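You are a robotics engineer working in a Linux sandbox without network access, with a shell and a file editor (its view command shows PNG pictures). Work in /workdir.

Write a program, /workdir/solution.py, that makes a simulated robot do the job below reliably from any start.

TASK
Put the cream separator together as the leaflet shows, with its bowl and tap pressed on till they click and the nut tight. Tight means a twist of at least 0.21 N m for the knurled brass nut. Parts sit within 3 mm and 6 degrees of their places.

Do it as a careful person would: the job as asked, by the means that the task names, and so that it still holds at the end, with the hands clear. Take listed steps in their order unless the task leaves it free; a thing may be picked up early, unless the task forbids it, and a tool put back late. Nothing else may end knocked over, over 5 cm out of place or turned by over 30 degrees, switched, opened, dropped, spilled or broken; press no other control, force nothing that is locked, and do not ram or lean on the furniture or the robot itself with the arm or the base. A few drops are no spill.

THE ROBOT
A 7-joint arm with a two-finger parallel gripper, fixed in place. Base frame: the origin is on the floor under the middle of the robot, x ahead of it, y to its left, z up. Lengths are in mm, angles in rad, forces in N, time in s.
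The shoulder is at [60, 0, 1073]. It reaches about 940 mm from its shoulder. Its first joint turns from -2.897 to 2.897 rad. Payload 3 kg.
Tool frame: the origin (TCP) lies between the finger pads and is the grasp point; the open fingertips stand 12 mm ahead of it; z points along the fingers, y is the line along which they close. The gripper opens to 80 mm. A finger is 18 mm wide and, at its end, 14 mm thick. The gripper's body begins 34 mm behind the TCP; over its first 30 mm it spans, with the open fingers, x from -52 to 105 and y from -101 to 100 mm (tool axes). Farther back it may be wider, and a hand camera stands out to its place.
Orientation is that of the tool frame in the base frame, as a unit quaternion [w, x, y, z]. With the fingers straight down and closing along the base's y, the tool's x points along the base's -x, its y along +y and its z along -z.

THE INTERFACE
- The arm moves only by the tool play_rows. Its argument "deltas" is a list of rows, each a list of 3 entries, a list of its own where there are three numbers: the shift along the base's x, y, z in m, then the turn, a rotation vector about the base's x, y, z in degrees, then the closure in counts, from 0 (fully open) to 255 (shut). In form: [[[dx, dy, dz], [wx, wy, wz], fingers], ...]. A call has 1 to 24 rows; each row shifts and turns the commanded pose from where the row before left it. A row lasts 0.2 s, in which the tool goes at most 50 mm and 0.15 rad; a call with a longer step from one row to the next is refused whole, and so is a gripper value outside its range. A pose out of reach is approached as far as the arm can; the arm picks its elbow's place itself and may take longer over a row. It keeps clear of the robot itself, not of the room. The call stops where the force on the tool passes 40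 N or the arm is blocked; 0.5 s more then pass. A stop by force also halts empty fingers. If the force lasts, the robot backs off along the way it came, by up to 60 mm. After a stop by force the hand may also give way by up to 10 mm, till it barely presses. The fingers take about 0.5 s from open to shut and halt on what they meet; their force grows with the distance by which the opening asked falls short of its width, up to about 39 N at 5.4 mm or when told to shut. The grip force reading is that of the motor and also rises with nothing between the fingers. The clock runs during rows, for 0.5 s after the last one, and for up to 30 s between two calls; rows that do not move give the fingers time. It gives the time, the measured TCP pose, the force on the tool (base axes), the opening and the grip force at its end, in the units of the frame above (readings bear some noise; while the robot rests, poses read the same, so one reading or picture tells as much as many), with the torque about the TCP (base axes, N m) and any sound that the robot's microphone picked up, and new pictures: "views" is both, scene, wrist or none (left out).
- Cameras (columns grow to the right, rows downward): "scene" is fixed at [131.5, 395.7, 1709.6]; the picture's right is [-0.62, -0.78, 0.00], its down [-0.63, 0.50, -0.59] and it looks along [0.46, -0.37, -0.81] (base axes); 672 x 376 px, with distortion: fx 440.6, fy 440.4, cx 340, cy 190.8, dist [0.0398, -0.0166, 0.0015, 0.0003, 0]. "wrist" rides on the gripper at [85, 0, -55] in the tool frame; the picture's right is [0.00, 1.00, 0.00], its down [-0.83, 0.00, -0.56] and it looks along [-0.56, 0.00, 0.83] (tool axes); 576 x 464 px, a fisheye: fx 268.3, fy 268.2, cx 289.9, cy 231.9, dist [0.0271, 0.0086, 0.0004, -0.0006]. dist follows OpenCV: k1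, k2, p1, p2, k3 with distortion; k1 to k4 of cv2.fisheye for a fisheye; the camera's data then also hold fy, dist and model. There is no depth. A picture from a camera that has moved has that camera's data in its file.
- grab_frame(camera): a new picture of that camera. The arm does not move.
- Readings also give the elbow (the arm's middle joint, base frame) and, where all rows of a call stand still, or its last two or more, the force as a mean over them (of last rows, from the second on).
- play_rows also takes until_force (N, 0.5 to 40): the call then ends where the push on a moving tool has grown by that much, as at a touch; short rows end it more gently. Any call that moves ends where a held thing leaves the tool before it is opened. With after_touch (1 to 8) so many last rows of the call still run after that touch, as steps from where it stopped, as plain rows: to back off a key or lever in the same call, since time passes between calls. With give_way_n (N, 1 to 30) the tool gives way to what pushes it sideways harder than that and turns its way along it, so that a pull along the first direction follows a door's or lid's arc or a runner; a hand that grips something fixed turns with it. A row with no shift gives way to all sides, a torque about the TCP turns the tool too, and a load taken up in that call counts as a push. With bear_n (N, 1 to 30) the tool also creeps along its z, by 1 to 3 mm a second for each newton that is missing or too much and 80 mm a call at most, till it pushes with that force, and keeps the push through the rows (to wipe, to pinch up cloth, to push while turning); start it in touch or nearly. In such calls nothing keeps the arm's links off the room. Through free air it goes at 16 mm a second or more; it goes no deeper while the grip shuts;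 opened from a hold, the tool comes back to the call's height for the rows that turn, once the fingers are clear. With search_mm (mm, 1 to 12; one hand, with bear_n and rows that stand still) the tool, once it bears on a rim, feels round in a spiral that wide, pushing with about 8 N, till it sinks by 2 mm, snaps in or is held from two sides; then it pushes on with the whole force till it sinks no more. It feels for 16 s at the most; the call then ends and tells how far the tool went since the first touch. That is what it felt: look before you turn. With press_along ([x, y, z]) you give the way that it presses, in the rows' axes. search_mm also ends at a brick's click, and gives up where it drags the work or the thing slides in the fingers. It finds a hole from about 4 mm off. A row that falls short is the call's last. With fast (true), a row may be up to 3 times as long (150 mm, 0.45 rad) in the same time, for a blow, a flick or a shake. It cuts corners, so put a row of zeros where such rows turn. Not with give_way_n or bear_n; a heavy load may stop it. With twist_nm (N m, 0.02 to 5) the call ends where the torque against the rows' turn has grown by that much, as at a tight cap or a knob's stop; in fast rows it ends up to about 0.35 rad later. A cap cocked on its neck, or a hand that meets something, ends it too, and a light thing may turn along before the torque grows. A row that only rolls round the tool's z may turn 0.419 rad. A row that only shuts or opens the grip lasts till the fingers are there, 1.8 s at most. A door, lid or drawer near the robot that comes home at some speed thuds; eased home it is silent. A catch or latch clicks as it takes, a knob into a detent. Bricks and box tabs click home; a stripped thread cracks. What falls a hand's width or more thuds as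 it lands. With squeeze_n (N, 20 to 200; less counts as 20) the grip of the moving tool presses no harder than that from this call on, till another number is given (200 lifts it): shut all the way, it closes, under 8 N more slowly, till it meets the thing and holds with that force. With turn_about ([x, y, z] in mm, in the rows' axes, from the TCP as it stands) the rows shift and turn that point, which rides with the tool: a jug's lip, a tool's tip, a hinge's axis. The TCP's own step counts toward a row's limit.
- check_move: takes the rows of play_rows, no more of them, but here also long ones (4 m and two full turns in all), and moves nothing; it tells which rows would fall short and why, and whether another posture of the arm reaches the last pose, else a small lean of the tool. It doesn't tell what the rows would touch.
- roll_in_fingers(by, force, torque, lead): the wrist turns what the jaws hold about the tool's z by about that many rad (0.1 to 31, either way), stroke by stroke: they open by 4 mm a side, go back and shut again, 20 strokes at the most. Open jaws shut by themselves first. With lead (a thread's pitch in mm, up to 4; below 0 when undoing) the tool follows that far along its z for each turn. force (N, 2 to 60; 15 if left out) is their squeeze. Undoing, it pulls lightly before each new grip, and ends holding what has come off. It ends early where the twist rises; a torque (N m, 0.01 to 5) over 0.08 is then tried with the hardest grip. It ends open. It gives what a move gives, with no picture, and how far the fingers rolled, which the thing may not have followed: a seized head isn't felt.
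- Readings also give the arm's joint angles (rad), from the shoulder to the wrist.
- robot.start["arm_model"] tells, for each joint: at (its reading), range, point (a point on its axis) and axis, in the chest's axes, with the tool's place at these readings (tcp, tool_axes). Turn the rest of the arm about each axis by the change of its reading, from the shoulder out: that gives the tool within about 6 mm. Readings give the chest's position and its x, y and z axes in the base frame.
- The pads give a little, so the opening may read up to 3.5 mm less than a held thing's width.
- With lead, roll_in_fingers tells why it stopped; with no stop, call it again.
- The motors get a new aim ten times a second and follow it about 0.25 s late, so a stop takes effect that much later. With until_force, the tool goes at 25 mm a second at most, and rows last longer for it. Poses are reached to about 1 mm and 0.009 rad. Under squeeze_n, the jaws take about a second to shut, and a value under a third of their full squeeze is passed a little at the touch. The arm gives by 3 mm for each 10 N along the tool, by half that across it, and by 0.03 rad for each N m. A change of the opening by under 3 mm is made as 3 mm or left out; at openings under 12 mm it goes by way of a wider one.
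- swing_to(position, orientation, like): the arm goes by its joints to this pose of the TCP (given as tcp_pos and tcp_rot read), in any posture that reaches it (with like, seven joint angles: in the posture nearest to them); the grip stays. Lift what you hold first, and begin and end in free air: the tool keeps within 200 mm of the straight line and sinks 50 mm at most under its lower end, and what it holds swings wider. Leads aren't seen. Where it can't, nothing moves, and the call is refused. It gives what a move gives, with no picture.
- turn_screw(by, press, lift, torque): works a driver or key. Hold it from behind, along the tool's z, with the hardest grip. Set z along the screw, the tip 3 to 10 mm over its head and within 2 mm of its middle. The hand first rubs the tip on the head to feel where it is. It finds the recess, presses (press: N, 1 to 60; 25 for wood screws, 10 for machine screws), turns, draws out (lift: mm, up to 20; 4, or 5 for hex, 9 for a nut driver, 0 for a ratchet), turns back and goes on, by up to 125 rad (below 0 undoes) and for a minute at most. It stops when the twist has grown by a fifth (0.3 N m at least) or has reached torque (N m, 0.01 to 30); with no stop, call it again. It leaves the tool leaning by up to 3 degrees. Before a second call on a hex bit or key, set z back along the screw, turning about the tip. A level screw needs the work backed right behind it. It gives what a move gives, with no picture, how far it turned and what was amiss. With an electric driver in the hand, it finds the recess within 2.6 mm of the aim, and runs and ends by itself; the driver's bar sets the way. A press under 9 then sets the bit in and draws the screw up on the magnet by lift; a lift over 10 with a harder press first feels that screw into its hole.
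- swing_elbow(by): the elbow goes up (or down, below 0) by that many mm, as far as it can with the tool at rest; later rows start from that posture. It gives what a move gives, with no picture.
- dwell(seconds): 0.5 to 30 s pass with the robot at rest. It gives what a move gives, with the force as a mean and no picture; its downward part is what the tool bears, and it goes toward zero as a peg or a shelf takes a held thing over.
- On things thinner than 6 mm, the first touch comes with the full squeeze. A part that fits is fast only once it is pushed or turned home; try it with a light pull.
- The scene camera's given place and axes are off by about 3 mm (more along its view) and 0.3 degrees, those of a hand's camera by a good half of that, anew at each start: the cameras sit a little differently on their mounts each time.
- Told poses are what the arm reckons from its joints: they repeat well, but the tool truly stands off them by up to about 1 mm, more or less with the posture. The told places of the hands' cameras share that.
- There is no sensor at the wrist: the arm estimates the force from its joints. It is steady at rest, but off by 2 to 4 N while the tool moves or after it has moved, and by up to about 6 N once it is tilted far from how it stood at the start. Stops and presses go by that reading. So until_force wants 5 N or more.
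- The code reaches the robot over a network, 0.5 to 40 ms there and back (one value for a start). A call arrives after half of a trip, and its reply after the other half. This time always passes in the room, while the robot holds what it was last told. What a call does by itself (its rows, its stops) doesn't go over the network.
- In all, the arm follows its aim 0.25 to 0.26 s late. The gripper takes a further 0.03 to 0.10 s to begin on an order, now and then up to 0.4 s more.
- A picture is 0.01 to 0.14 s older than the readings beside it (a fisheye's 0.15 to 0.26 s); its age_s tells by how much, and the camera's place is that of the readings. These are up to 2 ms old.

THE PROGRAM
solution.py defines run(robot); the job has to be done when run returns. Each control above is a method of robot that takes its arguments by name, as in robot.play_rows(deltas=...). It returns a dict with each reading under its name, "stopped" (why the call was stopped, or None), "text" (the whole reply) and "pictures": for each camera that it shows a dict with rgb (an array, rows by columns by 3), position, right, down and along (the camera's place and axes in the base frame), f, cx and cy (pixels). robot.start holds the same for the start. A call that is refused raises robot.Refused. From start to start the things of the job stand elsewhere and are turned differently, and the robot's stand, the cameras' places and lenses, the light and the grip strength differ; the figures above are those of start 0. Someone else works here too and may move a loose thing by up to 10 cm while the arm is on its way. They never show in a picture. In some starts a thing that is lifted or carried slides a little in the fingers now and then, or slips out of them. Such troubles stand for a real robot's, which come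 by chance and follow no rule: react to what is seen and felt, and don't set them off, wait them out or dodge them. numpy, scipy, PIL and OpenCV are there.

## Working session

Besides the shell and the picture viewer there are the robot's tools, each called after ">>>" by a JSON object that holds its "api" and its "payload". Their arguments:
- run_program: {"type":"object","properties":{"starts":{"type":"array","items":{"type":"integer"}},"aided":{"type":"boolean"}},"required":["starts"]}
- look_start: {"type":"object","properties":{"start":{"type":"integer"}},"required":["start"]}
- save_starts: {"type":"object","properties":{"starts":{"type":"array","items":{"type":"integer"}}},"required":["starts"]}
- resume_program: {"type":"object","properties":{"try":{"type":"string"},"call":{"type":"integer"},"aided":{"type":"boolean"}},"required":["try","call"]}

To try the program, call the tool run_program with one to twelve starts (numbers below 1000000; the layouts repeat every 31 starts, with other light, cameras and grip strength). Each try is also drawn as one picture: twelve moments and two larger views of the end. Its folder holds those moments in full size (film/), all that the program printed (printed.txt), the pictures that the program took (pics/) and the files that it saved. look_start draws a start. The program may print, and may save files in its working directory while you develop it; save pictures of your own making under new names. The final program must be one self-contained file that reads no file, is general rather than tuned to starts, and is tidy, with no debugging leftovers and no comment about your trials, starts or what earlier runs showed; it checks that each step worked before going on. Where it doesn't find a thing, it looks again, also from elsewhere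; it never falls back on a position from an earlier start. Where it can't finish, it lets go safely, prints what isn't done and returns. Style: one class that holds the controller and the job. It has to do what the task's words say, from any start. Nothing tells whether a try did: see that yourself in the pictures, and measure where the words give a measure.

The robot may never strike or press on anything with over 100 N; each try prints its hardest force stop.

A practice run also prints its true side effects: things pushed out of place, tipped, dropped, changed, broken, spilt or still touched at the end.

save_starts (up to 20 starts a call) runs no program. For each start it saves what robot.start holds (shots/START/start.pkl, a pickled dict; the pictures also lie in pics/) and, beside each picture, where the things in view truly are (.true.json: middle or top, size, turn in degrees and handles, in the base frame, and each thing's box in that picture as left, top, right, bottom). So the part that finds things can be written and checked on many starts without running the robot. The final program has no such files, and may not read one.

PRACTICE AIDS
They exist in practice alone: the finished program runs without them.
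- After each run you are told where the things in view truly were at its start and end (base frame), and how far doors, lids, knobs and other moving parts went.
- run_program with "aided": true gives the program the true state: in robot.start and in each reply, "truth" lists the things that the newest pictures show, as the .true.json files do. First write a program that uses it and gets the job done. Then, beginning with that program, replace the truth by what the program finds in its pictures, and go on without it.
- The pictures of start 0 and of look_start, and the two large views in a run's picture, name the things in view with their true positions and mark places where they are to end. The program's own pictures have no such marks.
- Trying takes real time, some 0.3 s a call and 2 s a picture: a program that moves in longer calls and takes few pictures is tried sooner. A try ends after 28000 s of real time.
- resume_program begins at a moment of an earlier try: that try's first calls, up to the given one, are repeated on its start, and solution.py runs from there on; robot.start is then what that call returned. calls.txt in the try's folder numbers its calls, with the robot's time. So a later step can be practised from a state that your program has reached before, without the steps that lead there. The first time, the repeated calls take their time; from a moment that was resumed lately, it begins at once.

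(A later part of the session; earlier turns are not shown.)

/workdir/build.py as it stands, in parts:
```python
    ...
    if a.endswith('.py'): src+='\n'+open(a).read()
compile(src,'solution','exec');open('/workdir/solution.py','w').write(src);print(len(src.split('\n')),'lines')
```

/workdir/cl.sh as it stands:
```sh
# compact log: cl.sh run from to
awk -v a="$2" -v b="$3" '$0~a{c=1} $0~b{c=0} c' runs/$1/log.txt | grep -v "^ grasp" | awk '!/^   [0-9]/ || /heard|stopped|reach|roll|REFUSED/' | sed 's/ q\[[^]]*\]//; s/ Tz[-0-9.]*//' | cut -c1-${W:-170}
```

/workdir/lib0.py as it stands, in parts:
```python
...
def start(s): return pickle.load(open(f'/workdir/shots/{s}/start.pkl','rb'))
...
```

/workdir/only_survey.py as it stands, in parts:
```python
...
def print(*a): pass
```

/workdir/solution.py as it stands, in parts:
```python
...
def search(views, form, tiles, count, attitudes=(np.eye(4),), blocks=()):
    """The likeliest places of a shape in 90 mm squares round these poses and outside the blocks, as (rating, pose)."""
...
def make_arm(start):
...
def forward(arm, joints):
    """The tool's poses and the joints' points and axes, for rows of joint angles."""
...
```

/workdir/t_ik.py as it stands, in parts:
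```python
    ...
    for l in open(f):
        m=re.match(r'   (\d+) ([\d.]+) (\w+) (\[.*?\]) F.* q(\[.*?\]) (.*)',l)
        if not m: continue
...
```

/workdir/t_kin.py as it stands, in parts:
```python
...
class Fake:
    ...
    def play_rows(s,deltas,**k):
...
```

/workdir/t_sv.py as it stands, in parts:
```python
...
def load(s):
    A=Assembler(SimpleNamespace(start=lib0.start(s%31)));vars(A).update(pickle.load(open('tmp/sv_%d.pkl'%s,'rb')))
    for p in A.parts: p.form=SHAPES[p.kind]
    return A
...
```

```bash
cd /workdir && for r in $(ls -d runs/026* 2>/dev/null); do echo "== $r"; grep -E "roll|heard" $r/log.txt | sed 's/ q\[[^]]*\]//' | cut -c1-330; done | head -150
```

```text
== runs/026_start0
   37 79.0 play_2 [729.1, -100.6, 903.8] F[-12.9, 1.6, 19.4] Tz0.15 w15.6 g39 heard: snap
   208 358.6 roll_ [730.0, -100.0, 928.1] F[0.9, 1.0, -1.7] Tz0.20 w39.6 g0 fingers rolled: 10.001; strokes: 4
   211 407.0 roll_ [730.2, -100.4, 920.1] F[0.8, 1.0, -1.3] Tz0.18 w39.6 g0 fingers rolled: 10.001; strokes: 5
   214 447.8 roll_ [729.8, -100.7, 920.1] F[0.7, 0.0, -0.6] Tz0.15 w39.6 g0 fingers rolled: 10.001; strokes: 5
   217 487.0 roll_ [729.8, -100.0, 920.5] F[0.5, -2.0, -0.1] Tz0.05 w40.2 g0 fingers rolled: 8.116; strokes: 5; stopped: the twist at the wrist rose to the torque asked for
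   337 677.4 play_2 [728.6, -100.6, 1052.0] F[-0.1, 1.4, 15.9] Tz0.11 w20.8 g38 heard: snap
== runs/026_start1
   36 82.1 play_2 [656.9, 303.6, 903.7] F[-10.6, -7.8, 23.8] Tz0.11 w15.7 g40 heard: snap
   205 366.7 roll_ [657.4, 304.6, 926.9] F[0.2, -0.1, 0.7] Tz0.17 w39.4 g0 fingers rolled: 10.001; strokes: 4
   208 416.0 roll_ [657.6, 304.2, 921.6] F[-0.5, -0.3, -0.7] Tz-0.02 w39.7 g0 fingers rolled: 10.001; strokes: 5
   211 457.1 roll_ [657.4, 304.2, 921.6] F[0.0, -0.4, 1.4] Tz0.08 w40.6 g0 fingers rolled: 10.001; strokes: 5
   214 496.3 roll_ [657.2, 304.4, 919.7] F[0.4, -1.2, 1.5] Tz0.04 w39.7 g0 fingers rolled: 8.029; strokes: 5; stopped: the twist at the wrist rose to the torque asked for
   379 773.9 play_2 [656.9, 303.7, 1049.0] F[-1.5, -0.3, 18.9] Tz0.11 w21.2 g40 heard: snap
== runs/026_start11
   51 105.2 play_2 [621.6, 410.0, 903.8] F[-8.3, -4.7, 22.0] Tz0.05 w15.6 g38 heard: snap
   220 383.9 roll_ [621.7, 411.2, 927.7] F[-0.9, 1.2, -1.0] Tz0.15 w42.3 g0 fingers rolled: 10.001; strokes: 4
   223 432.4 roll_ [622.2, 410.9, 919.6] F[-1.1, 2.5, -0.8] Tz0.16 w42.6 g0 fingers rolled: 10.001; strokes: 5
   226 472.7 roll_ [622.0, 410.5, 920.2] F[-1.1, -0.2, -2.3] Tz0.16 w42.6 g0 fingers rolled: 10.001; strokes: 5
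   229 516.0 roll_ [621.3, 410.6, 920.6] F[-0.3, 0.7, 0.4] Tz0.05 w42.8 g0 fingers rolled: 10.001; strokes: 5
   232 571.3 roll_ [622.0, 410.7, 922.4] F[-1.9, 1.0, -1.1] Tz0.10 w42.3 g0 fingers rolled: 9.163; strokes: 6; stopped: the twist at the wrist rose to the torque asked for
   349 772.0 play_2 [620.8, 409.7, 1053.3] F[-3.8, -2.8, 21.4] Tz0.35 w20.7 g38 heard: snap
== runs/026_start16
   35 76.5 play_2 [410.6, 479.9, 906.4] F[-4.9, -7.2, 24.0] Tz0.01 w15.6 g36 heard: snap
   188 331.7 roll_ [410.3, 480.8, 928.4] F[0.6, 0.0, 0.4] Tz0.00 w39.6 g0 fingers rolled: 10.001; strokes: 4
   191 380.5 roll_ [410.5, 480.6, 919.2] F[-0.1, -0.4, 0.8] Tz-0.05 w40.7 g0 fingers rolled: 10.001; strokes: 5
   194 420.9 roll_ [410.3, 480.3, 920.2] F[1.3, -0.4, -0.1] Tz-0.11 w40.7 g0 fingers rolled: 10.001; strokes: 5
   197 462.9 roll_ [410.5, 480.4, 919.8] F[0.1, 0.9, 0.1] Tz0.01 w40.0 g0 fingers rolled: 10.001; strokes: 5
   200 512.5 roll_ [410.2, 480.3, 922.5] F[-0.6, -0.9, 0.7] Tz-0.03 w41.9 g0 fingers rolled: 6.912; strokes: 5; stopped: the twist at the wrist rose to the torque asked for
   314 705.3 play_2 [411.2, 480.1, 1052.7] F[-5.8, -2.6, 21.2] Tz-0.18 w20.7 g36 heard: snap
== runs/026_start20
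   53 116.6 play_2 [621.7, 410.1, 906.9] F[-4.3, 2.2, 23.9] Tz0.05 w15.6 g39 heard: snap
   224 405.1 roll_ [622.4, 410.5, 927.6] F[-0.1, 0.8, 0.6] Tz0.13 w41.9 g0 fingers rolled: 10.001; strokes: 4
   227 454.6 roll_ [622.1, 410.5, 920.2] F[0.4, 0.9, 1.0] Tz0.14 w40.6 g0 fingers rolled: 10.001; strokes: 5
   230 496.5 roll_ [622.6, 411.1, 919.4] F[-0.4, -0.1, 1.2] Tz0.01 w40.6 g0 fingers rolled: 10.001; strokes: 5
   233 535.5 roll_ [623.0, 410.6, 920.5] F[0.1, 0.4, -0.3] Tz0.04 w40.0 g0 fingers rolled: 7.941; strokes: 5; stopped: the twist at the wrist rose to the torque asked for
   350 741.3 play_2 [621.4, 410.0, 1049.4] F[-2.9, -1.9, 21.7] Tz0.10 w21.2 g40 heard: snap
== runs/026_start27
   36 78.5 play_2 [551.5, 339.4, 904.0] F[-8.2, -7.2, 20.0] Tz0.03 w15.7 g34 heard: snap
   191 305.5 swing [461.0, 505.5, 983.8] F[1.7, -0.3, 0.0] Tz-0.04 w0.0 g24 heard: thud; stopped: the held thing left the tool; the commanded pose is now the measured one
   215 373.8 roll_ [551.4, 338.9, 928.2] F[1.4, -0.6, 0.5] Tz-0.05 w39.4 g0 fingers rolled: 10.001; strokes: 4
   218 422.6 roll_ [551.2, 339.2, 919.8] F[0.3, -1.0, 0.1] Tz-0.02 w40.5 g0 fingers rolled: 10.001; strokes: 5
   221 464.2 roll_ [551.3, 339.6, 920.3] F[0.9, -0.8, 1.1] Tz-0.08 w40.5 g0 fingers rolled: 10.001; strokes: 5
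   224 503.0 roll_ [551.5, 339.4, 920.1] F[0.3, -0.9, 0.3] Tz-0.16 w39.7 g0 fingers rolled: 8.116; strokes: 5; stopped: the twist at the wrist rose to the torque asked for
   257 560.0 swing [756.9, -68.8, 998.1] F[0.6, 3.7, 1.1] Tz-0.13 w0.0 g26 heard: thud; stopped: the held thing left the tool; the commanded pose is now the measured one
   360 724.5 play_2 [551.7, 338.4, 1049.8] F[-3.4, -1.6, 20.9] Tz-0.02 w21.1 g34 heard: snap
== runs/026_start30
   53 139.0 play_2 [550.6, 337.5, 906.7] F[-6.2, -3.7, 21.3] Tz0.14 w15.6 g34 heard: snap
   217 404.1 roll_ [551.1, 338.8, 928.5] F[-0.5, 2.4, -1.9] Tz0.14 w41.6 g0 fingers rolled: 10.001; strokes: 4
   220 452.3 roll_ [550.9, 338.6, 921.1] F[0.2, 1.9, -3.2] Tz0.18 w40.6 g0 fingers rolled: 10.001; strokes: 5
   223 494.2 roll_ [551.1, 338.7, 920.9] F[0.2, 3.6, -1.2] Tz0.04 w40.6 g0 fingers rolled: 10.001; strokes: 5
   226 533.1 roll_ [551.0, 338.7, 921.6] F[0.7, 2.6, -2.1] Tz0.04 w40.0 g0 fingers rolled: 7.784; strokes: 5; stopped: the twist at the wrist rose to the torque asked for
   348 729.4 play_2 [551.0, 338.0, 1051.7] F[-2.4, 0.5, 19.2] Tz0.06 w20.8 g35 heard: snap
== runs/026_start6
   51 138.7 play_2 [529.8, 149.8, 904.1] F[-6.6, -6.1, 24.7] Tz0.09 w15.4 g43 heard: snap
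   204 404.5 roll_ [530.0, 149.7, 927.5] F[0.3, -0.4, 1.5] Tz-0.12 w41.6 g0 fingers rolled: 10.001; strokes: 5
   207 446.4 roll_ [529.9, 149.6, 920.5] F[0.7, 0.8, 1.2] Tz-0.01 w40.6 g0 fingers rolled: 10.001; strokes: 5
   210 490.3 roll_ [530.1, 150.2, 919.8] F[-0.1, -1.0, -0.4] Tz-0.12 w40.6 g0 fingers rolled: 10.001; strokes: 5
   213 529.2 roll_ [530.4, 149.5, 920.7] F[0.2, -0.3, 1.6] Tz-0.05 w40.0 g0 fingers rolled: 7.487; strokes: 5; stopped: the twist at the wrist rose to the torque asked for
   348 761.3 play_2 [528.8, 149.5, 1049.1] F[-6.2, -1.0, 24.1] Tz0.04 w20.8 g43 heard: snap
== runs/026_start8
   37 74.9 play_2 [480.8, 408.9, 903.4] F[-9.1, -8.2, 22.4] Tz-0.12 w15.5 g38 heard: snap
   203 332.6 play_5 [292.7, 640.8, 939.7] F[0.1, 0.5, 1.4] Tz0.01 w0.0 g30 heard: thud; stopped in row 4: the held thing left the tool; the commanded pose is now the measured one
   289 540.4 roll_ [481.1, 409.9, 927.7] F[0.3, 0.8, 1.2] Tz0.00 w39.6 g0 fingers rolled: 10.001; strokes: 4
   292 589.1 roll_ [481.4, 409.7, 920.6] F[0.8, 1.1, 0.6] Tz0.02 w39.6 g0 fingers rolled: 10.001; strokes: 5
   295 630.2 roll_ [481.1, 409.6, 919.7] F[1.3, 1.1, 1.4] Tz0.16 w40.6 g0 fingers rolled: 10.001; strokes: 5
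   298 672.2 roll_ [481.0, 409.4, 920.4] F[0.5, 0.0, 1.2] Tz0.09 w40.3 g0 fingers rolled: 10.001; strokes: 5
   301 720.6 roll_ [480.8, 409.8, 921.8] F[1.4, 0.2, 1.3] Tz0.04 w42.2 g0 fingers rolled: 10.001; strokes: 5
   304 745.2 roll_ [481.6, 409.7, 922.9] F[1.1, 1.0, 1.7] Tz0.07 w42.2 g0 fingers rolled: -3.002; strokes: 4
   307 782.1 roll_ [480.9, 410.0, 921.6] F[0.4, -0.7, 1.7] Tz-0.08 w39.9 g0 fingers rolled: 10.001; strokes: 4
   319 847.9 roll_ [481.1, 409.5, 919.4] F[0.7, 0.5, 1.7] Tz0.13 w40.6 g0 fingers rolled: 10.001; strokes: 5
   322 895.6 roll_ [480.8, 409.3, 921.7] F[0.2, -0.2, 0.6] Tz-0.06 w41.2 g0 fingers rolled: 10.001; strokes: 5
   325 925.5 roll_ [480.7, 409.5, 922.2] F[-0.5, 0.2, 1.4] Tz-0.06 w42.2 g0 fingers rolled: 2.705; strokes: 4; stopped: the twist at the wrist rose to the torque asked for
   441 1115.1 play_2 [479.9, 410.0, 1050.1] F[-2.3, -1.9, 22.2] Tz0.04 w21.1 g38 heard: snap
== runs/026_start9
   37 86.2 play_2 [410.1, 480.1, 903.8] F[-7.0, -7.8, 24.9] Tz0.05 w15.6 g31 heard: snap
   211 374.9 roll_ [410.1, 480.6, 927.4] F[-0.4, 0.0, -1.3] Tz-0.05 w40.6 g0 fingers rolled: 10.001; strokes: 4
   214 423.4 roll_ [409.8, 480.7, 921.0] F[0.3, -0.1, 1.0] Tz-0.17 w40.6 g0 fingers rolled: 10.001; strokes: 5
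   217 463.9 roll_ [409.9, 480.6, 921.6] F[-0.6, 0.0, 1.1] Tz-0.06 w40.6 g0 fingers rolled: 10.001; strokes: 5
   220 502.5 roll_ [409.4, 481.0, 920.4] F[-0.6, 1.0, 1.4] Tz-0.06 w40.0 g0 fingers rolled: 7.61; strokes: 5; stopped: the twist at the wrist rose to the torque asked for
   336 689.8 play_2 [409.5, 480.1, 1049.7] F[-3.2, -3.5, 22.0] Tz-0.02 w20.8 g31 heard: snap
```

```bash
cd /workdir && ls runs/026_start8 | head -30; cat runs/026_start8/printed.txt | head -20; W=260 bash cl.sh 026_start8 '^tighten' 'install blue' | head -60; awk '/^tighten/{c=1} /install blue/{c=0} c' runs/026_start11/log.txt | cut -c1-250 | head -30
```

```text
calls.txt
film
film.png
fits.pkl
log.txt
pics
printed.txt
solution.py
state_107.pkl
state_127.pkl
state_14.pkl
state_147.pkl
state_167.pkl
state_193.pkl
state_328.pkl
state_346.pkl
state_365.pkl
state_384.pkl
state_402.pkl
state_41.pkl
state_422.pkl
state_59.pkl
state_87.pkl
Trying again, as the nut slipped out of the fingers.
Trying again, as the nut slipped out of the fingers.
Trying again, as the nut doesn't sit as it should.
The separator is together.
tighten 
   289 540.4 roll_ [481.1, 409.9, 927.7] F[0.3, 0.8, 1.2] w39.6 g0 fingers rolled: 10.001; strokes: 4
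   292 589.1 roll_ [481.4, 409.7, 920.6] F[0.8, 1.1, 0.6] w39.6 g0 fingers rolled: 10.001; strokes: 5
   295 630.2 roll_ [481.1, 409.6, 919.7] F[1.3, 1.1, 1.4] w40.6 g0 fingers rolled: 10.001; strokes: 5
   298 672.2 roll_ [481.0, 409.4, 920.4] F[0.5, 0.0, 1.2] w40.3 g0 fingers rolled: 10.001; strokes: 5
   301 720.6 roll_ [480.8, 409.8, 921.8] F[1.4, 0.2, 1.3] w42.2 g0 fingers rolled: 10.001; strokes: 5
   304 745.2 roll_ [481.6, 409.7, 922.9] F[1.1, 1.0, 1.7] w42.2 g0 fingers rolled: -3.002; strokes: 4
   307 782.1 roll_ [480.9, 410.0, 921.6] F[0.4, -0.7, 1.7] w39.9 g0 fingers rolled: 10.001; strokes: 4
release nut
 fit ['nut']  n312 0.77 at [481.1 410.  906.5] d [-0.3 -0.1  0.1] rot [-0.1 -0.4  0. ] tilt 0.4
!! seat: LookupError("the nut doesn't sit as it should")
mend nut
 fit ['nut']  n316 0.84 at [481.  410.1 907. ] d [-0.4 -0.  -3.9] rot [-0.3 -0.4  0. ] tilt 0.6
take nut
tighten 
   319 847.9 roll_ [481.1, 409.5, 919.4] F[0.7, 0.5, 1.7] w40.6 g0 fingers rolled: 10.001; strokes: 5
   322 895.6 roll_ [480.8, 409.3, 921.7] F[0.2, -0.2, 0.6] w41.2 g0 fingers rolled: 10.001; strokes: 5
   325 925.5 roll_ [480.7, 409.5, 922.2] F[-0.5, 0.2, 1.4] w42.2 g0 fingers rolled: 2.705; strokes: 4; stopped: the twist at the wrist rose to the torque asked for
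release nut
 fit ['nut']  n328 0.71 at [480.9 410.1 906.6] d [-0.4 -0.   0.2] rot [ 0.1 -0.   0. ] tilt 0.1
tighten 
   220 383.9 roll_ [621.7, 411.2, 927.7] F[-0.9, 1.2, -1.0] Tz0.15 w42.3 g0 q[0.84, 0.62, -0.26, 1.58, 0.17, 0.98, 1.64] fingers rolled: 10.001; strokes: 4
   221 384.6 play_1 [621.7, 411.2, 927.7] F[-0.8, 1.2, -1.0] Tz0.15 w42.3 g0 q[0.84, 0.62, -0.26, 1.58, 0.17, 0.98, 1.64] 
   222 385.4 play_1 [621.9, 410.3, 922.4] F[-0.3, 1.6, -0.3] Tz0.30 w42.3 g0 q[0.84, 0.62, -0.26, 1.58, 0.18, 0.96, 1.64] 
   223 432.4 roll_ [622.2, 410.9, 919.6] F[-1.1, 2.5, -0.8] Tz0.16 w42.6 g0 q[0.39, 0.63, 0.3, 1.58, -0.22, 0.96, -0.7] fingers rolled: 10.001; strokes: 5
   224 433.1 play_1 [622.2, 410.9, 919.6] F[-1.1, 2.5, -0.8] Tz0.17 w42.6 g0 q[0.39, 0.63, 0.3, 1.58, -0.22, 0.96, -0.7] 
   225 433.8 play_1 [622.2, 410.3, 922.2] F[-1.7, 2.2, -1.0] Tz0.13 w42.6 g0 q[0.39, 0.63, 0.3, 1.58, -0.22, 0.96, -0.7] 
   226 472.7 roll_ [622.0, 410.5, 920.2] F[-1.1, -0.2, -2.3] Tz0.16 w42.6 g0 q[0.45, 0.62, 0.23, 1.58, -0.18, 0.96, -0.14] fingers rolled: 10.001; strokes: 5
   227 473.4 play_1 [622.0, 410.5, 920.2] F[-1.1, -0.2, -2.3] Tz0.15 w42.6 g0 q[0.45, 0.62, 0.23, 1.58, -0.18, 0.96, -0.14] 
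   228 474.2 play_1 [622.9, 410.9, 922.0] F[-0.8, -0.1, -2.8] Tz0.13 w42.6 g0 q[0.45, 0.62, 0.23, 1.58, -0.18, 0.96, -0.14] 
   229 516.0 roll_ [621.3, 410.6, 920.6] F[-0.3, 0.7, 0.4] Tz0.05 w42.8 g0 q[0.52, 0.61, 0.14, 1.6, -0.12, 0.93, 0.4] fingers rolled: 10.001; strokes: 5
   230 516.7 play_1 [621.3, 410.6, 920.6] F[-0.2, 0.7, 0.4] Tz0.07 w42.8 g0 q[0.52, 0.61, 0.14, 1.6, -0.12, 0.93, 0.4] 
   231 517.5 play_1 [622.6, 409.5, 922.6] F[-1.1, 1.6, 0.4] Tz-0.02 w42.8 g0 q[0.52, 0.6, 0.14, 1.6, -0.12, 0.94, 0.39] 
   232 571.3 roll_ [622.0, 410.7, 922.4] F[-1.9, 1.0, -1.1] Tz0.10 w42.3 g0 q[0.5, 0.6, 0.17, 1.6, -0.14, 0.93, 0.26] fingers rolled: 9.163; strokes: 6; stopped: the twist at the wrist rose to the torque asked for
release nut
   233 572.0 play_1 [622.0, 410.7, 922.4] F[-1.9, 0.9, -1.1] Tz0.10 w42.3 g0 q[0.5, 0.6, 0.17, 1.6, -0.14, 0.93, 0.26] 
   234 573.1 play_3 [621.9, 410.5, 967.4] F[-1.6, 1.8, 0.2] Tz0.16 w42.3 g0 q[0.49, 0.55, 0.18, 1.57, -0.13, 1.01, 0.26] 
   235 573.8 play_1 [621.9, 410.6, 967.6] F[-1.8, 1.7, 0.5] Tz0.16 w42.3 g0 q[0.49, 0.55, 0.18, 1.57, -0.13, 1.01, 0.26] 
 fit ['nut']  n235 0.88 at [621.7 410.5 906.5] d [-0.1  0.   0.1] rot [ 0.1 -0.3  0. ] tilt 0.3
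```

```bash
cd /workdir && for r in $(ls -d runs/0[12]* | sort); do s=$(grep -E " roll_ " $r/log.txt 2>/dev/null | sed -E 's/^ +[0-9]+ ([0-9.]+) roll_ \[[^,]*, [^,]*, ([0-9.]+)\].* w([0-9.]+) .*fingers rolled: (-?[0-9.]+); strokes: ([0-9]+)(.*)/\4\/\5(w\3)\6/' | sed 's/; stopped: the twist at the wrist rose to the torque asked for/ STOP/; s/10.001/10/' | tr '\n' ' '); [ -n "$s" ] && echo "$(basename $r) $s" | cut -c1-260; done | tail -75
```

```text
013_start0 10/4(w39.6) 10/5(w39.6) 10/5(w39.6) 8.011/5(w39.6) STOP 
014_start0 10/4(w39.6) 10/5(w39.6) 10/5(w39.6) 8.116/5(w39.6) STOP 
014_start1 10/4(w42.3) 10/5(w42.6) 10/5(w39.4) 7.767/5(w39.7) STOP 
014_start11 10/4(w39.6) 10/5(w39.6) 10/5(w39.6) 7.959/5(w39.8) STOP 
014_start12 10/4(w41.5) 10/5(w40.5) 10/5(w39.4) 7.61/5(w40.0) STOP 
014_start2 10/4(w39.6) 10/5(w39.6) 10/5(w39.6) 7.61/5(w39.6) STOP 
014_start3 10/4(w39.6) 10/5(w39.6) 10/5(w39.6) 7.784/5(w40.3) STOP 
014_start4 10/4(w42.5) 10/5(w42.5) 10/5(w42.5) 7.679/5(w42.8) STOP 
014_start5 10/4(w41.9) 10/5(w41.4) 10/5(w39.6) 7.61/5(w39.8) STOP 
014_start6 10/5(w39.4) 10/5(w39.7) 10/5(w39.7) 7.61/5(w40.0) STOP 
014_start7 10/4(w42.2) 10/5(w41.8) 10/5(w42.2) 7.784/5(w40.8) STOP 
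014_start9 10/4(w41.6) 10/5(w39.5) 10/5(w39.5) 7.784/5(w39.8) STOP 
017_start14 19.373/7(w39.4) 14.992/6(w39.7) 3.246/3(w40.0) STOP 
017_start15 19.373/7(w39.4) 14.992/6(w39.6) 8.762/5(w40.3) STOP 
017_start16 20.071/7(w39.6) 14.992/6(w40.5) 3.229/4(w40.2) STOP 
017_start17 20.071/7(w39.4) 14.992/6(w40.4) 14.992/6(w40.0) 
017_start18 19.373/7(w41.4) 14.992/6(w39.5) 3.718/5(w40.5) STOP 
017_start19 19.373/7(w42.0) 14.992/6(w42.0) 4.8/4(w42.3) STOP 
017_start21 19.897/7(w39.5) 14.992/6(w40.5) 2.967/3(w39.8) STOP 
017_start22 19.548/7(w39.4) 14.992/6(w40.6) 3.072/3(w40.2) STOP 
019_start13 10/4(w41.5) 10/5(w41.5) 10/5(w40.6) 7.575/5(w39.8) STOP 
019_start14 10/5(w39.4) 10/5(w40.6) 10/5(w40.6) 7.505/5(w40.3) STOP 
019_start17 10/4(w42.3) 10/5(w42.4) 10/5(w42.4) 10/5(w42.8) 10/5(w41.7) -3.002/2(w40.2) 8.866/5(w40.9) STOP 
019_start18 10/5(w42.6) 10/5(w40.6) 10/5(w40.6) 7.61/5(w40.0) STOP 
019_start7 10/4(w42.2) 10/5(w42.2) 10/5(w41.8) 7.557/5(w41.8) STOP 
020_start14 10/5(w42.3) 10/5(w42.0) 10/5(w42.6) 10/5(w39.4) 8.866/8(w40.3) STOP 
020_start15 10/5(w39.4) 10/5(w40.6) 10/5(w40.6) 10/5(w40.1) 10/5(w42.2) -3.002/4(w42.3) 1.815/3(w40.3) STOP 
020_start19 10/4(w42.0) 10/5(w40.5) 10/5(w40.5) 7.784/5(w40.2) STOP 
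020_start20 10/4(w40.6) 10/5(w40.6) 10/5(w39.7) 7.784/5(w40.1) STOP 
020_start21 10/4(w39.6) 10/5(w40.6) 10/5(w39.8) 7.854/5(w39.9) STOP 
020_start23 10/4(w41.6) 10/5(w40.8) 10/5(w40.8) 7.837/5(w39.8) STOP 
020_start24 10/5(w39.6) 10/5(w40.6) 10/5(w39.6) 7.61/5(w39.8) STOP 
020_start25 10/4(w39.5) 10/5(w40.6) 10/5(w40.6) 7.784/5(w39.8) STOP 
021_start15 10/5(w39.6) 10/5(w40.6) 10/5(w40.6) 10/5(w40.0) 8.884/5(w42.3) STOP 
021_start20 10/4(w40.6) 10/5(w40.6) 10/5(w40.7) 7.784/5(w39.8) STOP 
021_start23 10/4(w41.6) 10/5(w40.6) 10/5(w40.8) 7.854/5(w39.8) STOP 
021_start26 10/4(w39.6) 10/5(w40.6) 10/5(w40.6) 7.784/5(w39.8) STOP 
021_start27 10/4(w39.4) 10/5(w40.5) 10/5(w40.5) 8.011/6(w40.2) STOP 
021_start28 10/4(w42.4) 10/5(w42.5) 10/5(w42.5) 9.407/6(w42.4) STOP 
021_start29 10/4(w39.5) 10/5(w39.5) 10/5(w39.8) 10/5(w40.2) 10/5(w42.2) -3.002/3(w42.8) 7.924/6(w40.2) STOP 
021_start30 10/4(w42.1) 10/5(w39.5) 10/5(w39.5) 10/5(w40.6) 10/5(w40.3) -3.002/2(w25.5); stopped: it has come off its thread and is still held 10/4(w40.6) 10/5(w40.6) 10/5(w40.3) 10/5(w39.5) 10/5(w39.5) 10/4(w40.3) -3.002/2(w25.5); stopped: it has come off its
023_start26 10/4(w41.4) 10/5(w41.4) 10/5(w41.6) 7.662/5(w40.0) STOP 
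026_start0 10/4(w39.6) 10/5(w39.6) 10/5(w39.6) 8.116/5(w40.2) STOP 
026_start1 10/4(w39.4) 10/5(w39.7) 10/5(w40.6) 8.029/5(w39.7) STOP 
026_start11 10/4(w42.3) 10/5(w42.6) 10/5(w42.6) 10/5(w42.8) 9.163/6(w42.3) STOP 
026_start16 10/4(w39.6) 10/5(w40.7) 10/5(w40.7) 10/5(w40.0) 6.912/5(w41.9) STOP 
026_start20 10/4(w41.9) 10/5(w40.6) 10/5(w40.6) 7.941/5(w40.0) STOP 
026_start27 10/4(w39.4) 10/5(w40.5) 10/5(w40.5) 8.116/5(w39.7) STOP 
026_start30 10/4(w41.6) 10/5(w40.6) 10/5(w40.6) 7.784/5(w40.0) STOP 
026_start6 10/5(w41.6) 10/5(w40.6) 10/5(w40.6) 7.487/5(w40.0) STOP 
026_start8 10/4(w39.6) 10/5(w39.6) 10/5(w40.6) 10/5(w40.3) 10/5(w42.2) -3.002/4(w42.2) 10/4(w39.9) 10/5(w40.6) 10/5(w41.2) 2.705/4(w42.2) STOP 
026_start9 10/4(w40.6) 10/5(w40.6) 10/5(w40.6) 7.61/5(w40.0) STOP 
```

```bash
cd /workdir && cat > t_roll.py <<'E'
import re,glob,pickle,numpy as np,importlib.util
sp=importlib.util.spec_from_file_location('s','/workdir/solution.py');S=importlib.util.module_from_spec(sp);sp.loader.exec_module(S)
arm=S.make_arm(pickle.load(open('shots/0/start.pkl','rb')))
def yaw(q):
    P=S.forward(arm,np.array([q]))[0][0]; return -np.arctan2(P[1,0],P[0,0])
for r in sorted(glob.glob('runs/02[0-6]*')+glob.glob('runs/019*')):
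    L=[l for l in open(r+'/log.txt') if re.match(r' +\d+ [\d.]+ ',l)]
    out=[]
    for a,b in zip(L,L[1:]):
        if ' roll_ ' in b:
            qa,qb=[eval(re.search(r' q(\[.*?\])',x)[1]) for x in (a,b)]
            m=re.search(r'rolled: (-?[\d.]+); strokes: (\d+)',b)
            d=yaw(qb)-yaw(qa); d7=qb[6]-qa[6]; d+=2*np.pi*round((d7-d)/2/np.pi)
            dt=float(b.split()[1])-float(a.split()[1])
            out.append('%.1f>%.1f r%.1f/%s back%.2f t%.0f%s'%(qa[6],qb[6],float(m[1]),m[2],float(m[1])-d,dt,'*' if 'rose' in b else ''))
    if out: print(r[5:].replace('_start','/'),' | '.join(out[2:6]))
E
python3 t_roll.py
```

```text
019/13 -0.8>-0.2 r10.0/5 back9.40 t39 | -0.2>0.5 r7.6/5 back6.84 t38*
019/14 -0.8>-0.3 r10.0/5 back9.43 t39 | -0.3>0.6 r7.5/5 back6.59 t37*
019/17 -0.8>-0.2 r10.0/5 back9.42 t39 | -0.2>0.3 r10.0/5 back9.40 t40 | 0.3>0.9 r10.0/5 back9.43 t46 | 0.9>-2.0 r-3.0/2 back0.00 t14
019/18 -0.8>-0.2 r10.0/5 back9.42 t40 | -0.2>1.0 r7.6/5 back6.43 t37*
019/7 -0.8>-0.2 r10.0/5 back9.42 t40 | -0.2>0.4 r7.6/5 back6.92 t38*
020/14 -0.9>-0.3 r10.0/5 back9.41 t40 | -0.3>0.3 r10.0/5 back9.42 t41 | 0.3>-1.3 r8.9/8 back10.43 t70*
020/15 -0.9>-0.3 r10.0/5 back9.42 t40 | -0.3>0.3 r10.0/5 back9.45 t39 | 0.3>0.8 r10.0/5 back9.44 t54 | 0.8>-2.4 r-3.0/4 back0.17 t23
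020/19 -0.9>-0.3 r10.0/5 back9.42 t39 | -0.3>0.4 r7.8/5 back7.03 t36*
020/20 -0.7>-0.2 r10.0/5 back9.44 t39 | -0.2>0.7 r7.8/5 back6.82 t37*
020/21 -0.8>-0.3 r10.0/5 back9.40 t40 | -0.3>0.6 r7.9/5 back6.92 t38*
020/23 -0.8>-0.2 r10.0/5 back9.41 t41 | -0.2>0.7 r7.8/5 back6.79 t38*
020/24 -0.8>-0.3 r10.0/5 back9.42 t40 | -0.3>0.7 r7.6/5 back6.65 t39*
020/25 -0.8>-0.2 r10.0/5 back9.44 t39 | -0.2>0.6 r7.8/5 back6.87 t37*
021/15 -0.9>-0.3 r10.0/5 back9.41 t39 | -0.3>0.3 r10.0/5 back9.43 t40 | 0.3>-0.3 r8.9/5 back9.43 t54*
021/20 -0.7>-0.2 r10.0/5 back9.42 t39 | -0.2>0.7 r7.8/5 back6.85 t37*
021/23 -0.8>-0.2 r10.0/5 back9.41 t40 | -0.2>0.8 r7.9/5 back6.79 t38*
021/26 -0.9>-0.3 r10.0/5 back9.44 t40 | -0.3>0.6 r7.8/5 back6.86 t38*
021/27 -0.8>-0.3 r10.0/5 back9.40 t40 | -0.3>0.6 r8.0/6 back7.15 t44*
021/28 -0.8>-0.2 r10.0/5 back9.42 t40 | -0.2>-0.6 r9.4/6 back9.77 t48*
021/29 -0.8>-0.2 r10.0/5 back9.42 t40 | -0.2>0.3 r10.0/5 back9.42 t41 | 0.3>0.9 r10.0/5 back9.43 t46 | 0.9>-0.9 r-3.0/3 back-1.07 t22
021/30 -0.8>-0.2 r10.0/5 back9.41 t40 | -0.2>0.3 r10.0/5 back9.42 t39 | 0.3>0.9 r10.0/5 back9.42 t39 | 0.9>-1.9 r-3.0/2 back0.01 t9
023/26 -0.9>-0.3 r10.0/5 back9.43 t42 | -0.3>0.5 r7.7/5 back6.88 t38*
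026/0 -0.8>-0.3 r10.0/5 back9.43 t39 | -0.3>0.6 r8.1/5 back7.14 t37*
026/1 -0.7>-0.1 r10.0/5 back9.43 t39 | -0.1>1.5 r8.0/5 back6.24 t38*
026/11 -0.7>-0.1 r10.0/5 back9.42 t39 | -0.1>0.4 r10.0/5 back9.43 t42 | 0.4>0.3 r9.2/6 back9.31 t54*
026/16 -0.8>-0.2 r10.0/5 back9.43 t39 | -0.2>0.4 r10.0/5 back9.43 t41 | 0.4>-0.0 r6.9/5 back7.37 t48*
026/20 -0.8>-0.2 r10.0/5 back9.40 t40 | -0.2>0.5 r7.9/5 back7.20 t38*
026/27 -0.8>-0.3 r10.0/5 back9.42 t40 | -0.3>0.7 r8.1/5 back7.20 t37*
026/30 -0.8>-0.2 r10.0/5 back9.41 t40 | -0.2>0.9 r7.8/5 back6.62 t37*
026/6 -0.8>-0.2 r10.0/5 back9.42 t42 | -0.2>0.5 r7.5/5 back6.72 t38*
026/8 -0.8>-0.2 r10.0/5 back9.42 t39 | -0.2>0.3 r10.0/5 back9.43 t40 | 0.3>0.9 r10.0/5 back9.42 t47 | 0.9>-2.1 r-3.0/4 back0.18 t23
026/9 -0.6>-0.0 r10.0/5 back9.41 t39 | -0.1>1.0 r7.6/5 back6.57 t37*
```

```bash
cd /workdir && for r in 014_start1 017_start14 019_start17; do echo "== $r"; awk '/def tighten/{c=1} /def finish|def seat|def put/{if(c&&n++>=0)c=0} c' runs/$r/solution.py | head -22; done; grep -n '"nut"' src/*.py | cut -c1-220; awk '/^lower nut/{c=1} /install blue/{c=0} c' runs/014_start1/log.txt | cut -c1-230 | tail -22;  awk '/^lower nut/{c=1} /install blue/{c=0} c' runs/026_start16/log.txt | cut -c1-230 | tail -26
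```

```text
== 014_start1
    def tighten(self):
        for _ in range(6):
            self.note(self.robot.roll_in_fingers(by=10, force=20, torque=0.3, lead=1.5))
            self.aim = self.tool()
            if "twist" in self.reading["text"]:
                return
        raise RuntimeError("the nut didn't get tight")

    def goal_of(self, part):
        """Where a part belongs: centred on the one that it goes onto, else on the stand."""
        parent = next((other.pose for other in self.parts if other.seated and other.kind == part.on), self.stand)
        return frame((*parent[:2, 3], TABLE + part.seat), yaw_of(self.stand) + (part.turn or 0))

== 017_start14
    def tighten(self):
        """Runs the held nut down, and tells whether the twist got high enough."""
        for turn in (31, 15, 15):
            self.note(self.robot.roll_in_fingers(by=turn, force=20, torque=0.35, lead=1.5))
            self.aim, text = self.tool(), self.reading["text"]
            slip = re.search(r"at about ([\d.]+) N m", text)
            if "rose to the torque" in text or (slip and float(slip[1]) > 0.26):
                return True
        return False

    def goal_of(self, part):
        """Where a part belongs: centred on the one that it goes onto, else on the stand."""
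        parent = next((other.pose for other in self.parts if other.seated and other.kind == part.on), self.stand)
        return frame((*parent[:2, 3], TABLE + part.seat), yaw_of(self.stand) + (part.turn or 0))

== 019_start17
    def tighten(self):
        """Runs the held nut down, and tells whether the twist got high enough.

        The twist only shows as it rises, so a nut that gives no such rise is eased and turned home again.
        """
        part = self.held
        place = self.tool()[:3, 3] * (1, 1, 0) + (TABLE + part.seat + part.tip + 14.5) * UP
        self.opening = part.opening
        for turn in (10, 10, 10, 10, 10, -3, 10):
            self.note(self.robot.roll_in_fingers(by=turn, force=20, torque=0.35, lead=1.5 * np.sign(turn).item()))
            self.aim, text = self.tool(), self.reading["text"]
            slip = re.search(r"at about ([\d.]+) N m", text)
            if turn > 0 and ("rose to the torque" in text or (slip and float(slip[1]) > 0.26)):
                return True
            self.grip(part.opening)
            self.move(frame(place - self.aim[:3, 3]) @ self.aim)
        return False

src/b_shapes.py:101:    "nut": shape(
src/b_shapes.py:154:        step("nut", seat=166.4, entry=186, rests=175.3, tip=1.5, opening=42, width=26, slant=48, fasten="tighten",
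src/e_job.py:311:        if part.kind == "nut":
src/e_job.py:378:        best = np.argmin(costs + 6 * np.abs(joints[:, 6] - (-2 if part.kind == "nut" else -0.4)))
lower nut
   184 297.9 play_2 [411.6, 480.8, 941.4] F[0.9, 0.8, 0.1] Tz-0.03 w25.3 g36 q[0.86, 0.3, 0.08, 2.03, -0.03, 0.82, -2.0] 
   185 298.6 play_1 [411.5, 480.7, 941.0] F[0.8, 0.7, 0.0] Tz-0.03 w25.3 g36 q[0.86, 0.3, 0.08, 2.03, -0.03, 0.82, -2.0] 
 fit ['nut'] held n185 0.77 at [410.6 480.7 926.3] d [0.1 0.2 0.2] rot [ 0.  -0.1 -0. ] tilt 0.2
 fit ['nut'] held n185 0.77 at [410.4 480.7 926.2] d [0.2 0.2 0.1] rot [ 0.1 -0.3  0. ] tilt 0.4
   186 299.4 play_1 [411.4, 480.7, 940.8] F[0.5, 1.4, -0.1] Tz-0.05 w25.3 g36 q[0.86, 0.3, 0.08, 2.03, -0.03, 0.82, -2.01] 
   187 300.9 play_4 [411.8, 480.2, 930.4] F[-0.5, 0.1, 1.2] Tz-0.06 w25.3 g36 q[0.91, 0.31, 0.03, 2.03, -0.01, 0.8, -2.02] stopped in row 4: touch
tighten 
   188 331.7 roll_ [410.3, 480.8, 928.4] F[0.6, 0.0, 0.4] Tz0.00 w39.6 g0 q[1.23, 0.33, -0.3, 2.04, 0.13, 0.79, 1.61] fingers rolled: 10.001; strokes: 4
   189 332.4 play_1 [410.3, 480.8, 928.3] F[0.7, -0.1, 0.3] Tz0.00 w42.6 g0 q[1.23, 0.33, -0.3, 2.04, 0.13, 0.79, 1.61] 
   190 333.1 play_1 [411.5, 480.1, 922.1] F[-0.5, 0.1, 0.4] Tz-0.03 w42.6 g0 q[1.23, 0.34, -0.3, 2.04, 0.13, 0.78, 1.6] 
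   191 380.5 roll_ [410.5, 480.6, 919.2] F[-0.1, -0.4, 0.8] Tz-0.05 w40.7 g0 q[0.59, 0.35, 0.36, 2.04, -0.18, 0.78, -0.75] fingers rolled: 10.001; strokes: 5
   192 381.2 play_1 [410.5, 480.6, 919.2] F[-0.3, -0.7, 0.8] Tz-0.05 w40.7 g0 q[0.59, 0.35, 0.36, 2.04, -0.18, 0.78, -0.75] 
   193 381.9 play_1 [411.4, 479.4, 922.2] F[-0.3, -0.3, 0.8] Tz-0.07 w40.7 g0 q[0.59, 0.35, 0.36, 2.04, -0.18, 0.78, -0.75] 
   194 420.9 roll_ [410.3, 480.3, 920.2] F[1.3, -0.4, -0.1] Tz-0.11 w40.7 g0 q[0.59, 0.35, 0.37, 2.04, -0.19, 0.78, -0.16] fingers rolled: 10.001; strokes: 5
   195 421.6 play_1 [410.3, 480.3, 920.2] F[1.2, -0.2, 0.0] Tz-0.11 w40.7 g0 q[0.59, 0.35, 0.37, 2.04, -0.19, 0.78, -0.16] 
   196 422.3 play_1 [411.4, 480.4, 922.1] F[0.1, -0.6, -0.6] Tz-0.17 w40.7 g0 q[0.58, 0.35, 0.37, 2.04, -0.18, 0.78, -0.16] 
   197 462.9 roll_ [410.5, 480.4, 919.8] F[0.1, 0.9, 0.1] Tz0.01 w40.0 g0 q[0.64, 0.35, 0.32, 2.04, -0.16, 0.78, 0.41] fingers rolled: 10.001; strokes: 5
   198 464.2 play_1 [410.5, 480.4, 919.8] F[0.0, 0.9, 0.1] Tz0.01 w43.0 g0 q[0.64, 0.35, 0.32, 2.04, -0.16, 0.78, 0.41] 
   199 464.9 play_1 [412.2, 479.8, 922.9] F[-0.5, 1.3, 0.5] Tz-0.05 w43.0 g0 q[0.63, 0.34, 0.32, 2.04, -0.16, 0.78, 0.4] 
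   200 512.5 roll_ [410.2, 480.3, 922.5] F[-0.6, -0.9, 0.7] Tz-0.03 w41.9 g0 q[0.56, 0.35, 0.4, 2.04, -0.2, 0.78, -0.02] fingers rolled: 6.912; strokes: 5; stopped: the twist at the wrist rose to the torque asked for
release nut
   201 513.2 play_1 [410.2, 480.3, 922.5] F[-0.6, -0.8, 0.7] Tz-0.03 w41.9 g0 q[0.56, 0.35, 0.4, 2.04, -0.2, 0.78, -0.02] 
   202 514.3 play_3 [410.5, 479.9, 967.8] F[-0.5, 1.0, -0.6] Tz-0.07 w41.9 g0 q[0.54, 0.28, 0.42, 2.01, -0.15, 0.88, -0.05] 
   203 515.1 play_1 [410.4, 479.9, 967.6] F[-0.3, 0.9, -0.3] Tz-0.06 w41.9 g0 q[0.54, 0.28, 0.42, 2.01, -0.15, 0.88, -0.05] 
 fit ['nut']  n203 0.81 at [410.5 480.3 906.4] d [ 0.  -0.2  0. ] rot [ 0.3 -0.1  0. ] tilt 0.3
```

```bash
cd /workdir && sed -n 190,200p runs/026_start16/calls.txt | cut -c1-160; cat > x_roll.py <<'E'
import numpy as np, re
def run(robot):
    def roll(**a):
        r=robot.roll_in_fingers(**a); t=r['text']
        return r, re.search(r'fingers rolled.*',t,re.S)[0].split('\n')[0]+' | '+' '.join(l for l in t.split('\n') if l.startswith(('strokes','stopped','heard')))[:110]
    home=np.array(robot.start['tcp_pos'])
    def recentre(r):
        d=(np.array([410.5,480.5,922.3])-r['tcp_pos'])/1000
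        robot.play_rows(deltas=[[[0,0,0],[0,0,0],121]])
        return robot.play_rows(deltas=[[d.tolist(),[0,0,0],121]])
    r,s=roll(by=10,force=20,torque=0.35,lead=1.5); print('first',s); recentre(r)
    for force,torque in ((20,.35),(20,.3),(30,.35)):
        for u in (3.3,4.1,4.9,5.7,6.5,7.3,7.7):
            r,s=roll(by=-u,force=45,lead=-1.5); q=r['joint angles'][6]; a=s; recentre(r)
            r,s=roll(by=10,force=force,torque=torque,lead=1.5); recentre(r)
            print(force,torque,u,'q%.1f'%q,a[15:50],'||',s[15:90])
E
cp x_roll.py solution.py
```

```text
190 333.1 s play_rows
191 380.5 s roll_in_fingers
192 381.2 s play_rows
193 381.9 s play_rows
194 420.9 s roll_in_fingers
195 421.6 s play_rows
196 422.3 s play_rows
197 462.9 s roll_in_fingers
198 464.2 s play_rows
199 464.9 s play_rows
200 512.5 s roll_in_fingers
```

>>> {"api": "resume_program", "payload": {"try": "026_start16", "call": 196}}

```text
start 16: the program ran to its end; ended at 1828 s after 129 calls; force stops 0; side effects: none; picture: runs/027_start16/film.png
truly, at the start (base frame, mm): white cone disc middle [60.0, 578.0, 779.0], turned -29.0 degrees; white cone disc middle [140.0, 533.0, 779.0], turned -29.0 degrees; white cone disc middle [221.0, 488.0, 779.0], turned -29.0 degrees; white cone disc middle [105.0, 658.0, 779.0], turned -29.0 degrees; white cone disc middle [185.0, 613.0, 779.0], turned -29.0 degrees; red top disc middle [266.0, 568.0, 784.0], turned -29.0 degrees; separator bowl hood middle [432.0, 649.0, 769.0], turned 125.0 degrees; blue skim milk spout middle [410.0, 290.0, 753.0], turned 135.0 degrees; yellow cream spout middle [543.0, 156.0, 753.0], turned -162.0 degrees; white float chamber middle [298.0, 389.0, 763.0], turned 132.0 degrees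; orange float middle [559.0, 518.0, 751.0], turned 65.0 degrees; separator milk tank middle [664.0, 334.0, 785.0], turned -46.0 degrees; separator bowl base middle [343.0, 795.0, 777.0], turned 152.0 degrees; knurled brass nut middle [280.0, 733.0, 746.0], turned 162.0 degrees; black milk tap middle [210.0, 856.0, 794.0], turned -46.0 degrees; disc holder middle [163.0, 573.0, 768.0], turned -29.0 degrees
truly, at the end (base frame, mm): separator bowl hood middle [410.0, 481.0, 878.0], turned 60.0 degrees; blue skim milk spout middle [410.0, 290.0, 753.0], turned 135.0 degrees; yellow cream spout middle [543.0, 156.0, 753.0], turned -162.0 degrees; white float chamber middle [298.0, 389.0, 763.0], turned 132.0 degrees; orange float middle [559.0, 518.0, 751.0], turned 65.0 degrees; separator milk tank middle [664.0, 334.0, 785.0], turned -46.0 degrees; separator bowl base middle [410.0, 481.0, 881.0], turned -9.0 degrees; knurled brass nut middle [410.0, 481.0, 913.0], turned -142.0 degrees; cream separator crank middle [489.0, 560.0, 777.0], turned to 0.0 degrees (shut 0.0, open 360.0); disc holder middle [163.0, 573.0, 768.0], turned -29.0 degrees; cream separator leaflet middle [665.0, 675.0, 873.0], turned -45.0 degrees
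truly, parts that move: cream separator crank turns from 0 (shut) to 360 (open) degrees: 0 at the start, 0 to 0 on the way, 0 at the end
first fingers rolled: 10.001 | strokes: 5
20 0.35 3.3 q-2.7  -3.299 | strokes: 3 ||  2.862 | strokes: 3 stopped: the twist at the wrist rose to the torque aske
20 0.35 4.1 q-1.7  -4.102 | strokes: 4 ||  5.009 | strokes: 5 stopped: the twist at the wrist rose to the torque aske
20 0.35 4.9 q-2.5  -4.904 | strokes: 4 ||  5.166 | strokes: 4 stopped: the twist at the wrist rose to the torque aske
20 0.35 5.7 q-1.0  -5.707 | strokes: 5 ||  6.388 | strokes: 5 stopped: the twist at the wrist rose to the torque aske
20 0.35 6.5 q-1.0  -6.493 | strokes: 5 ||  10.001 | strokes: 5
20 0.35 7.3 q-1.4  -7.295 | strokes: 4 ||  7.802 | strokes: 6 stopped: the twist at the wrist rose to the torque aske
20 0.35 7.7 q-2.1  -7.697 | strokes: 5 ||  7.941 | strokes: 5 stopped: the twist at the wrist rose to the torque aske
20 0.3 3.3 q-1.7  -3.299 | strokes: 4 ||  3.089 | strokes: 3 stopped: the twist at the wrist rose to the torque aske
20 0.3 4.1 q-3.1  -4.102 | strokes: 3 ||  4.276 | strokes: 3 stopped: the twist at the wrist rose to the torque aske
20 0.3 4.9 q-1.7  -4.904 | strokes: 4 ||  4.747 | strokes: 4 stopped: the twist at the wrist rose to the torque aske
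20 0.3 5.7 q-3.2  -5.707 | strokes: 4 ||  5.323 | strokes: 4 stopped: the twist at the wrist rose to the torque aske
20 0.3 6.5 q-1.0  -6.493 | strokes: 5 ||  6.562 | strokes: 5 stopped: the twist at the wrist rose to the torque aske
20 0.3 7.3 q-2.5  -7.295 | strokes: 5 ||  7.069 | strokes: 4 stopped: the twist at the wrist rose to the torque aske
20 0.3 7.7 q-3.5  -7.697 | strokes: 4 ||  7.837 | strokes: 4 stopped: the twist at the wrist rose to the torque aske
30 0.35 3.3 q-3.1  -3.299 | strokes: 3 ||  3.456 | strokes: 3 stopped: the twist at the wrist rose to the torque aske
30 0.35 4.1 q-1.6  -4.102 | strokes: 4 ||  4.241 | strokes: 4 stopped: the twist at the wrist rose to the torque aske
30 0.35 4.9 q-3.1  -4.904 | strokes: 4 ||  4.468 | strokes: 3 stopped: the twist at the wrist rose to the torque aske
30 0.35 5.7 q-1.6  -5.707 | strokes: 4 ||  5.603 | strokes: 4 stopped: the twist at the wrist rose to the torque aske
30 0.35 6.5 q-3.1  -6.493 | strokes: 4 ||  6.44 | strokes: 4 stopped: the twist at the wrist rose to the torque asked
30 0.35 7.3 q-1.6  -7.295 | strokes: 5 ||  6.894 | strokes: 5 stopped: the twist at the wrist rose to the torque aske
30 0.35 7.7 q-2.0  -7.697 | strokes: 5 ||  7.854 | strokes: 5 stopped: the twist at the wrist rose to the torque aske
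```

```bash
cd /workdir && cat > x_roll.py <<'E'
import numpy as np, re
def run(robot):
    def roll(**a):
        r=robot.roll_in_fingers(**a); t=r['text']
        return r, re.search(r'fingers rolled.*',t,re.S)[0].split('\n')[0]+' | '+' '.join(l for l in t.split('\n') if l.startswith(('strokes','stopped','heard')))[:210].replace('the twist at the wrist rose to the torque asked for','ROSE')
    def recentre(r):
        d=(np.array([410.5,480.5,922.3])-r['tcp_pos'])/1000
        robot.play_rows(deltas=[[[0,0,0],[0,0,0],121]])
        return robot.play_rows(deltas=[[d.tolist(),[0,0,0],121]])
    r,s=roll(by=10,force=30,torque=0.35,lead=1.5); print('first',s); recentre(r)
    for force,torque in ((30,.35),):
        for u in np.arange(2.5,8,0.3):
            r,s=roll(by=-float(u),force=45,lead=-1.5); q=r['joint angles'][6]; a=s; recentre(r)
            r,s=roll(by=10,force=force,torque=torque,lead=1.5); recentre(r)
            print(force,torque,'%.1f q%.1f'%(u,q),s[15:90])
    for force in (20,30,30):
        r,s=roll(by=6,force=force,torque=.35,lead=1.5); recentre(r); print('already tight',force,s)
    for tq in (0.5,0.8,1.5):
        r,s=roll(by=-3,force=60,lead=-1.5); recentre(r); print(s)
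        r,s=roll(by=10,force=30,torque=tq,lead=1.5); recentre(r); print(tq,s)
E
cp x_roll.py solution.py
```

```text
(no output)
```

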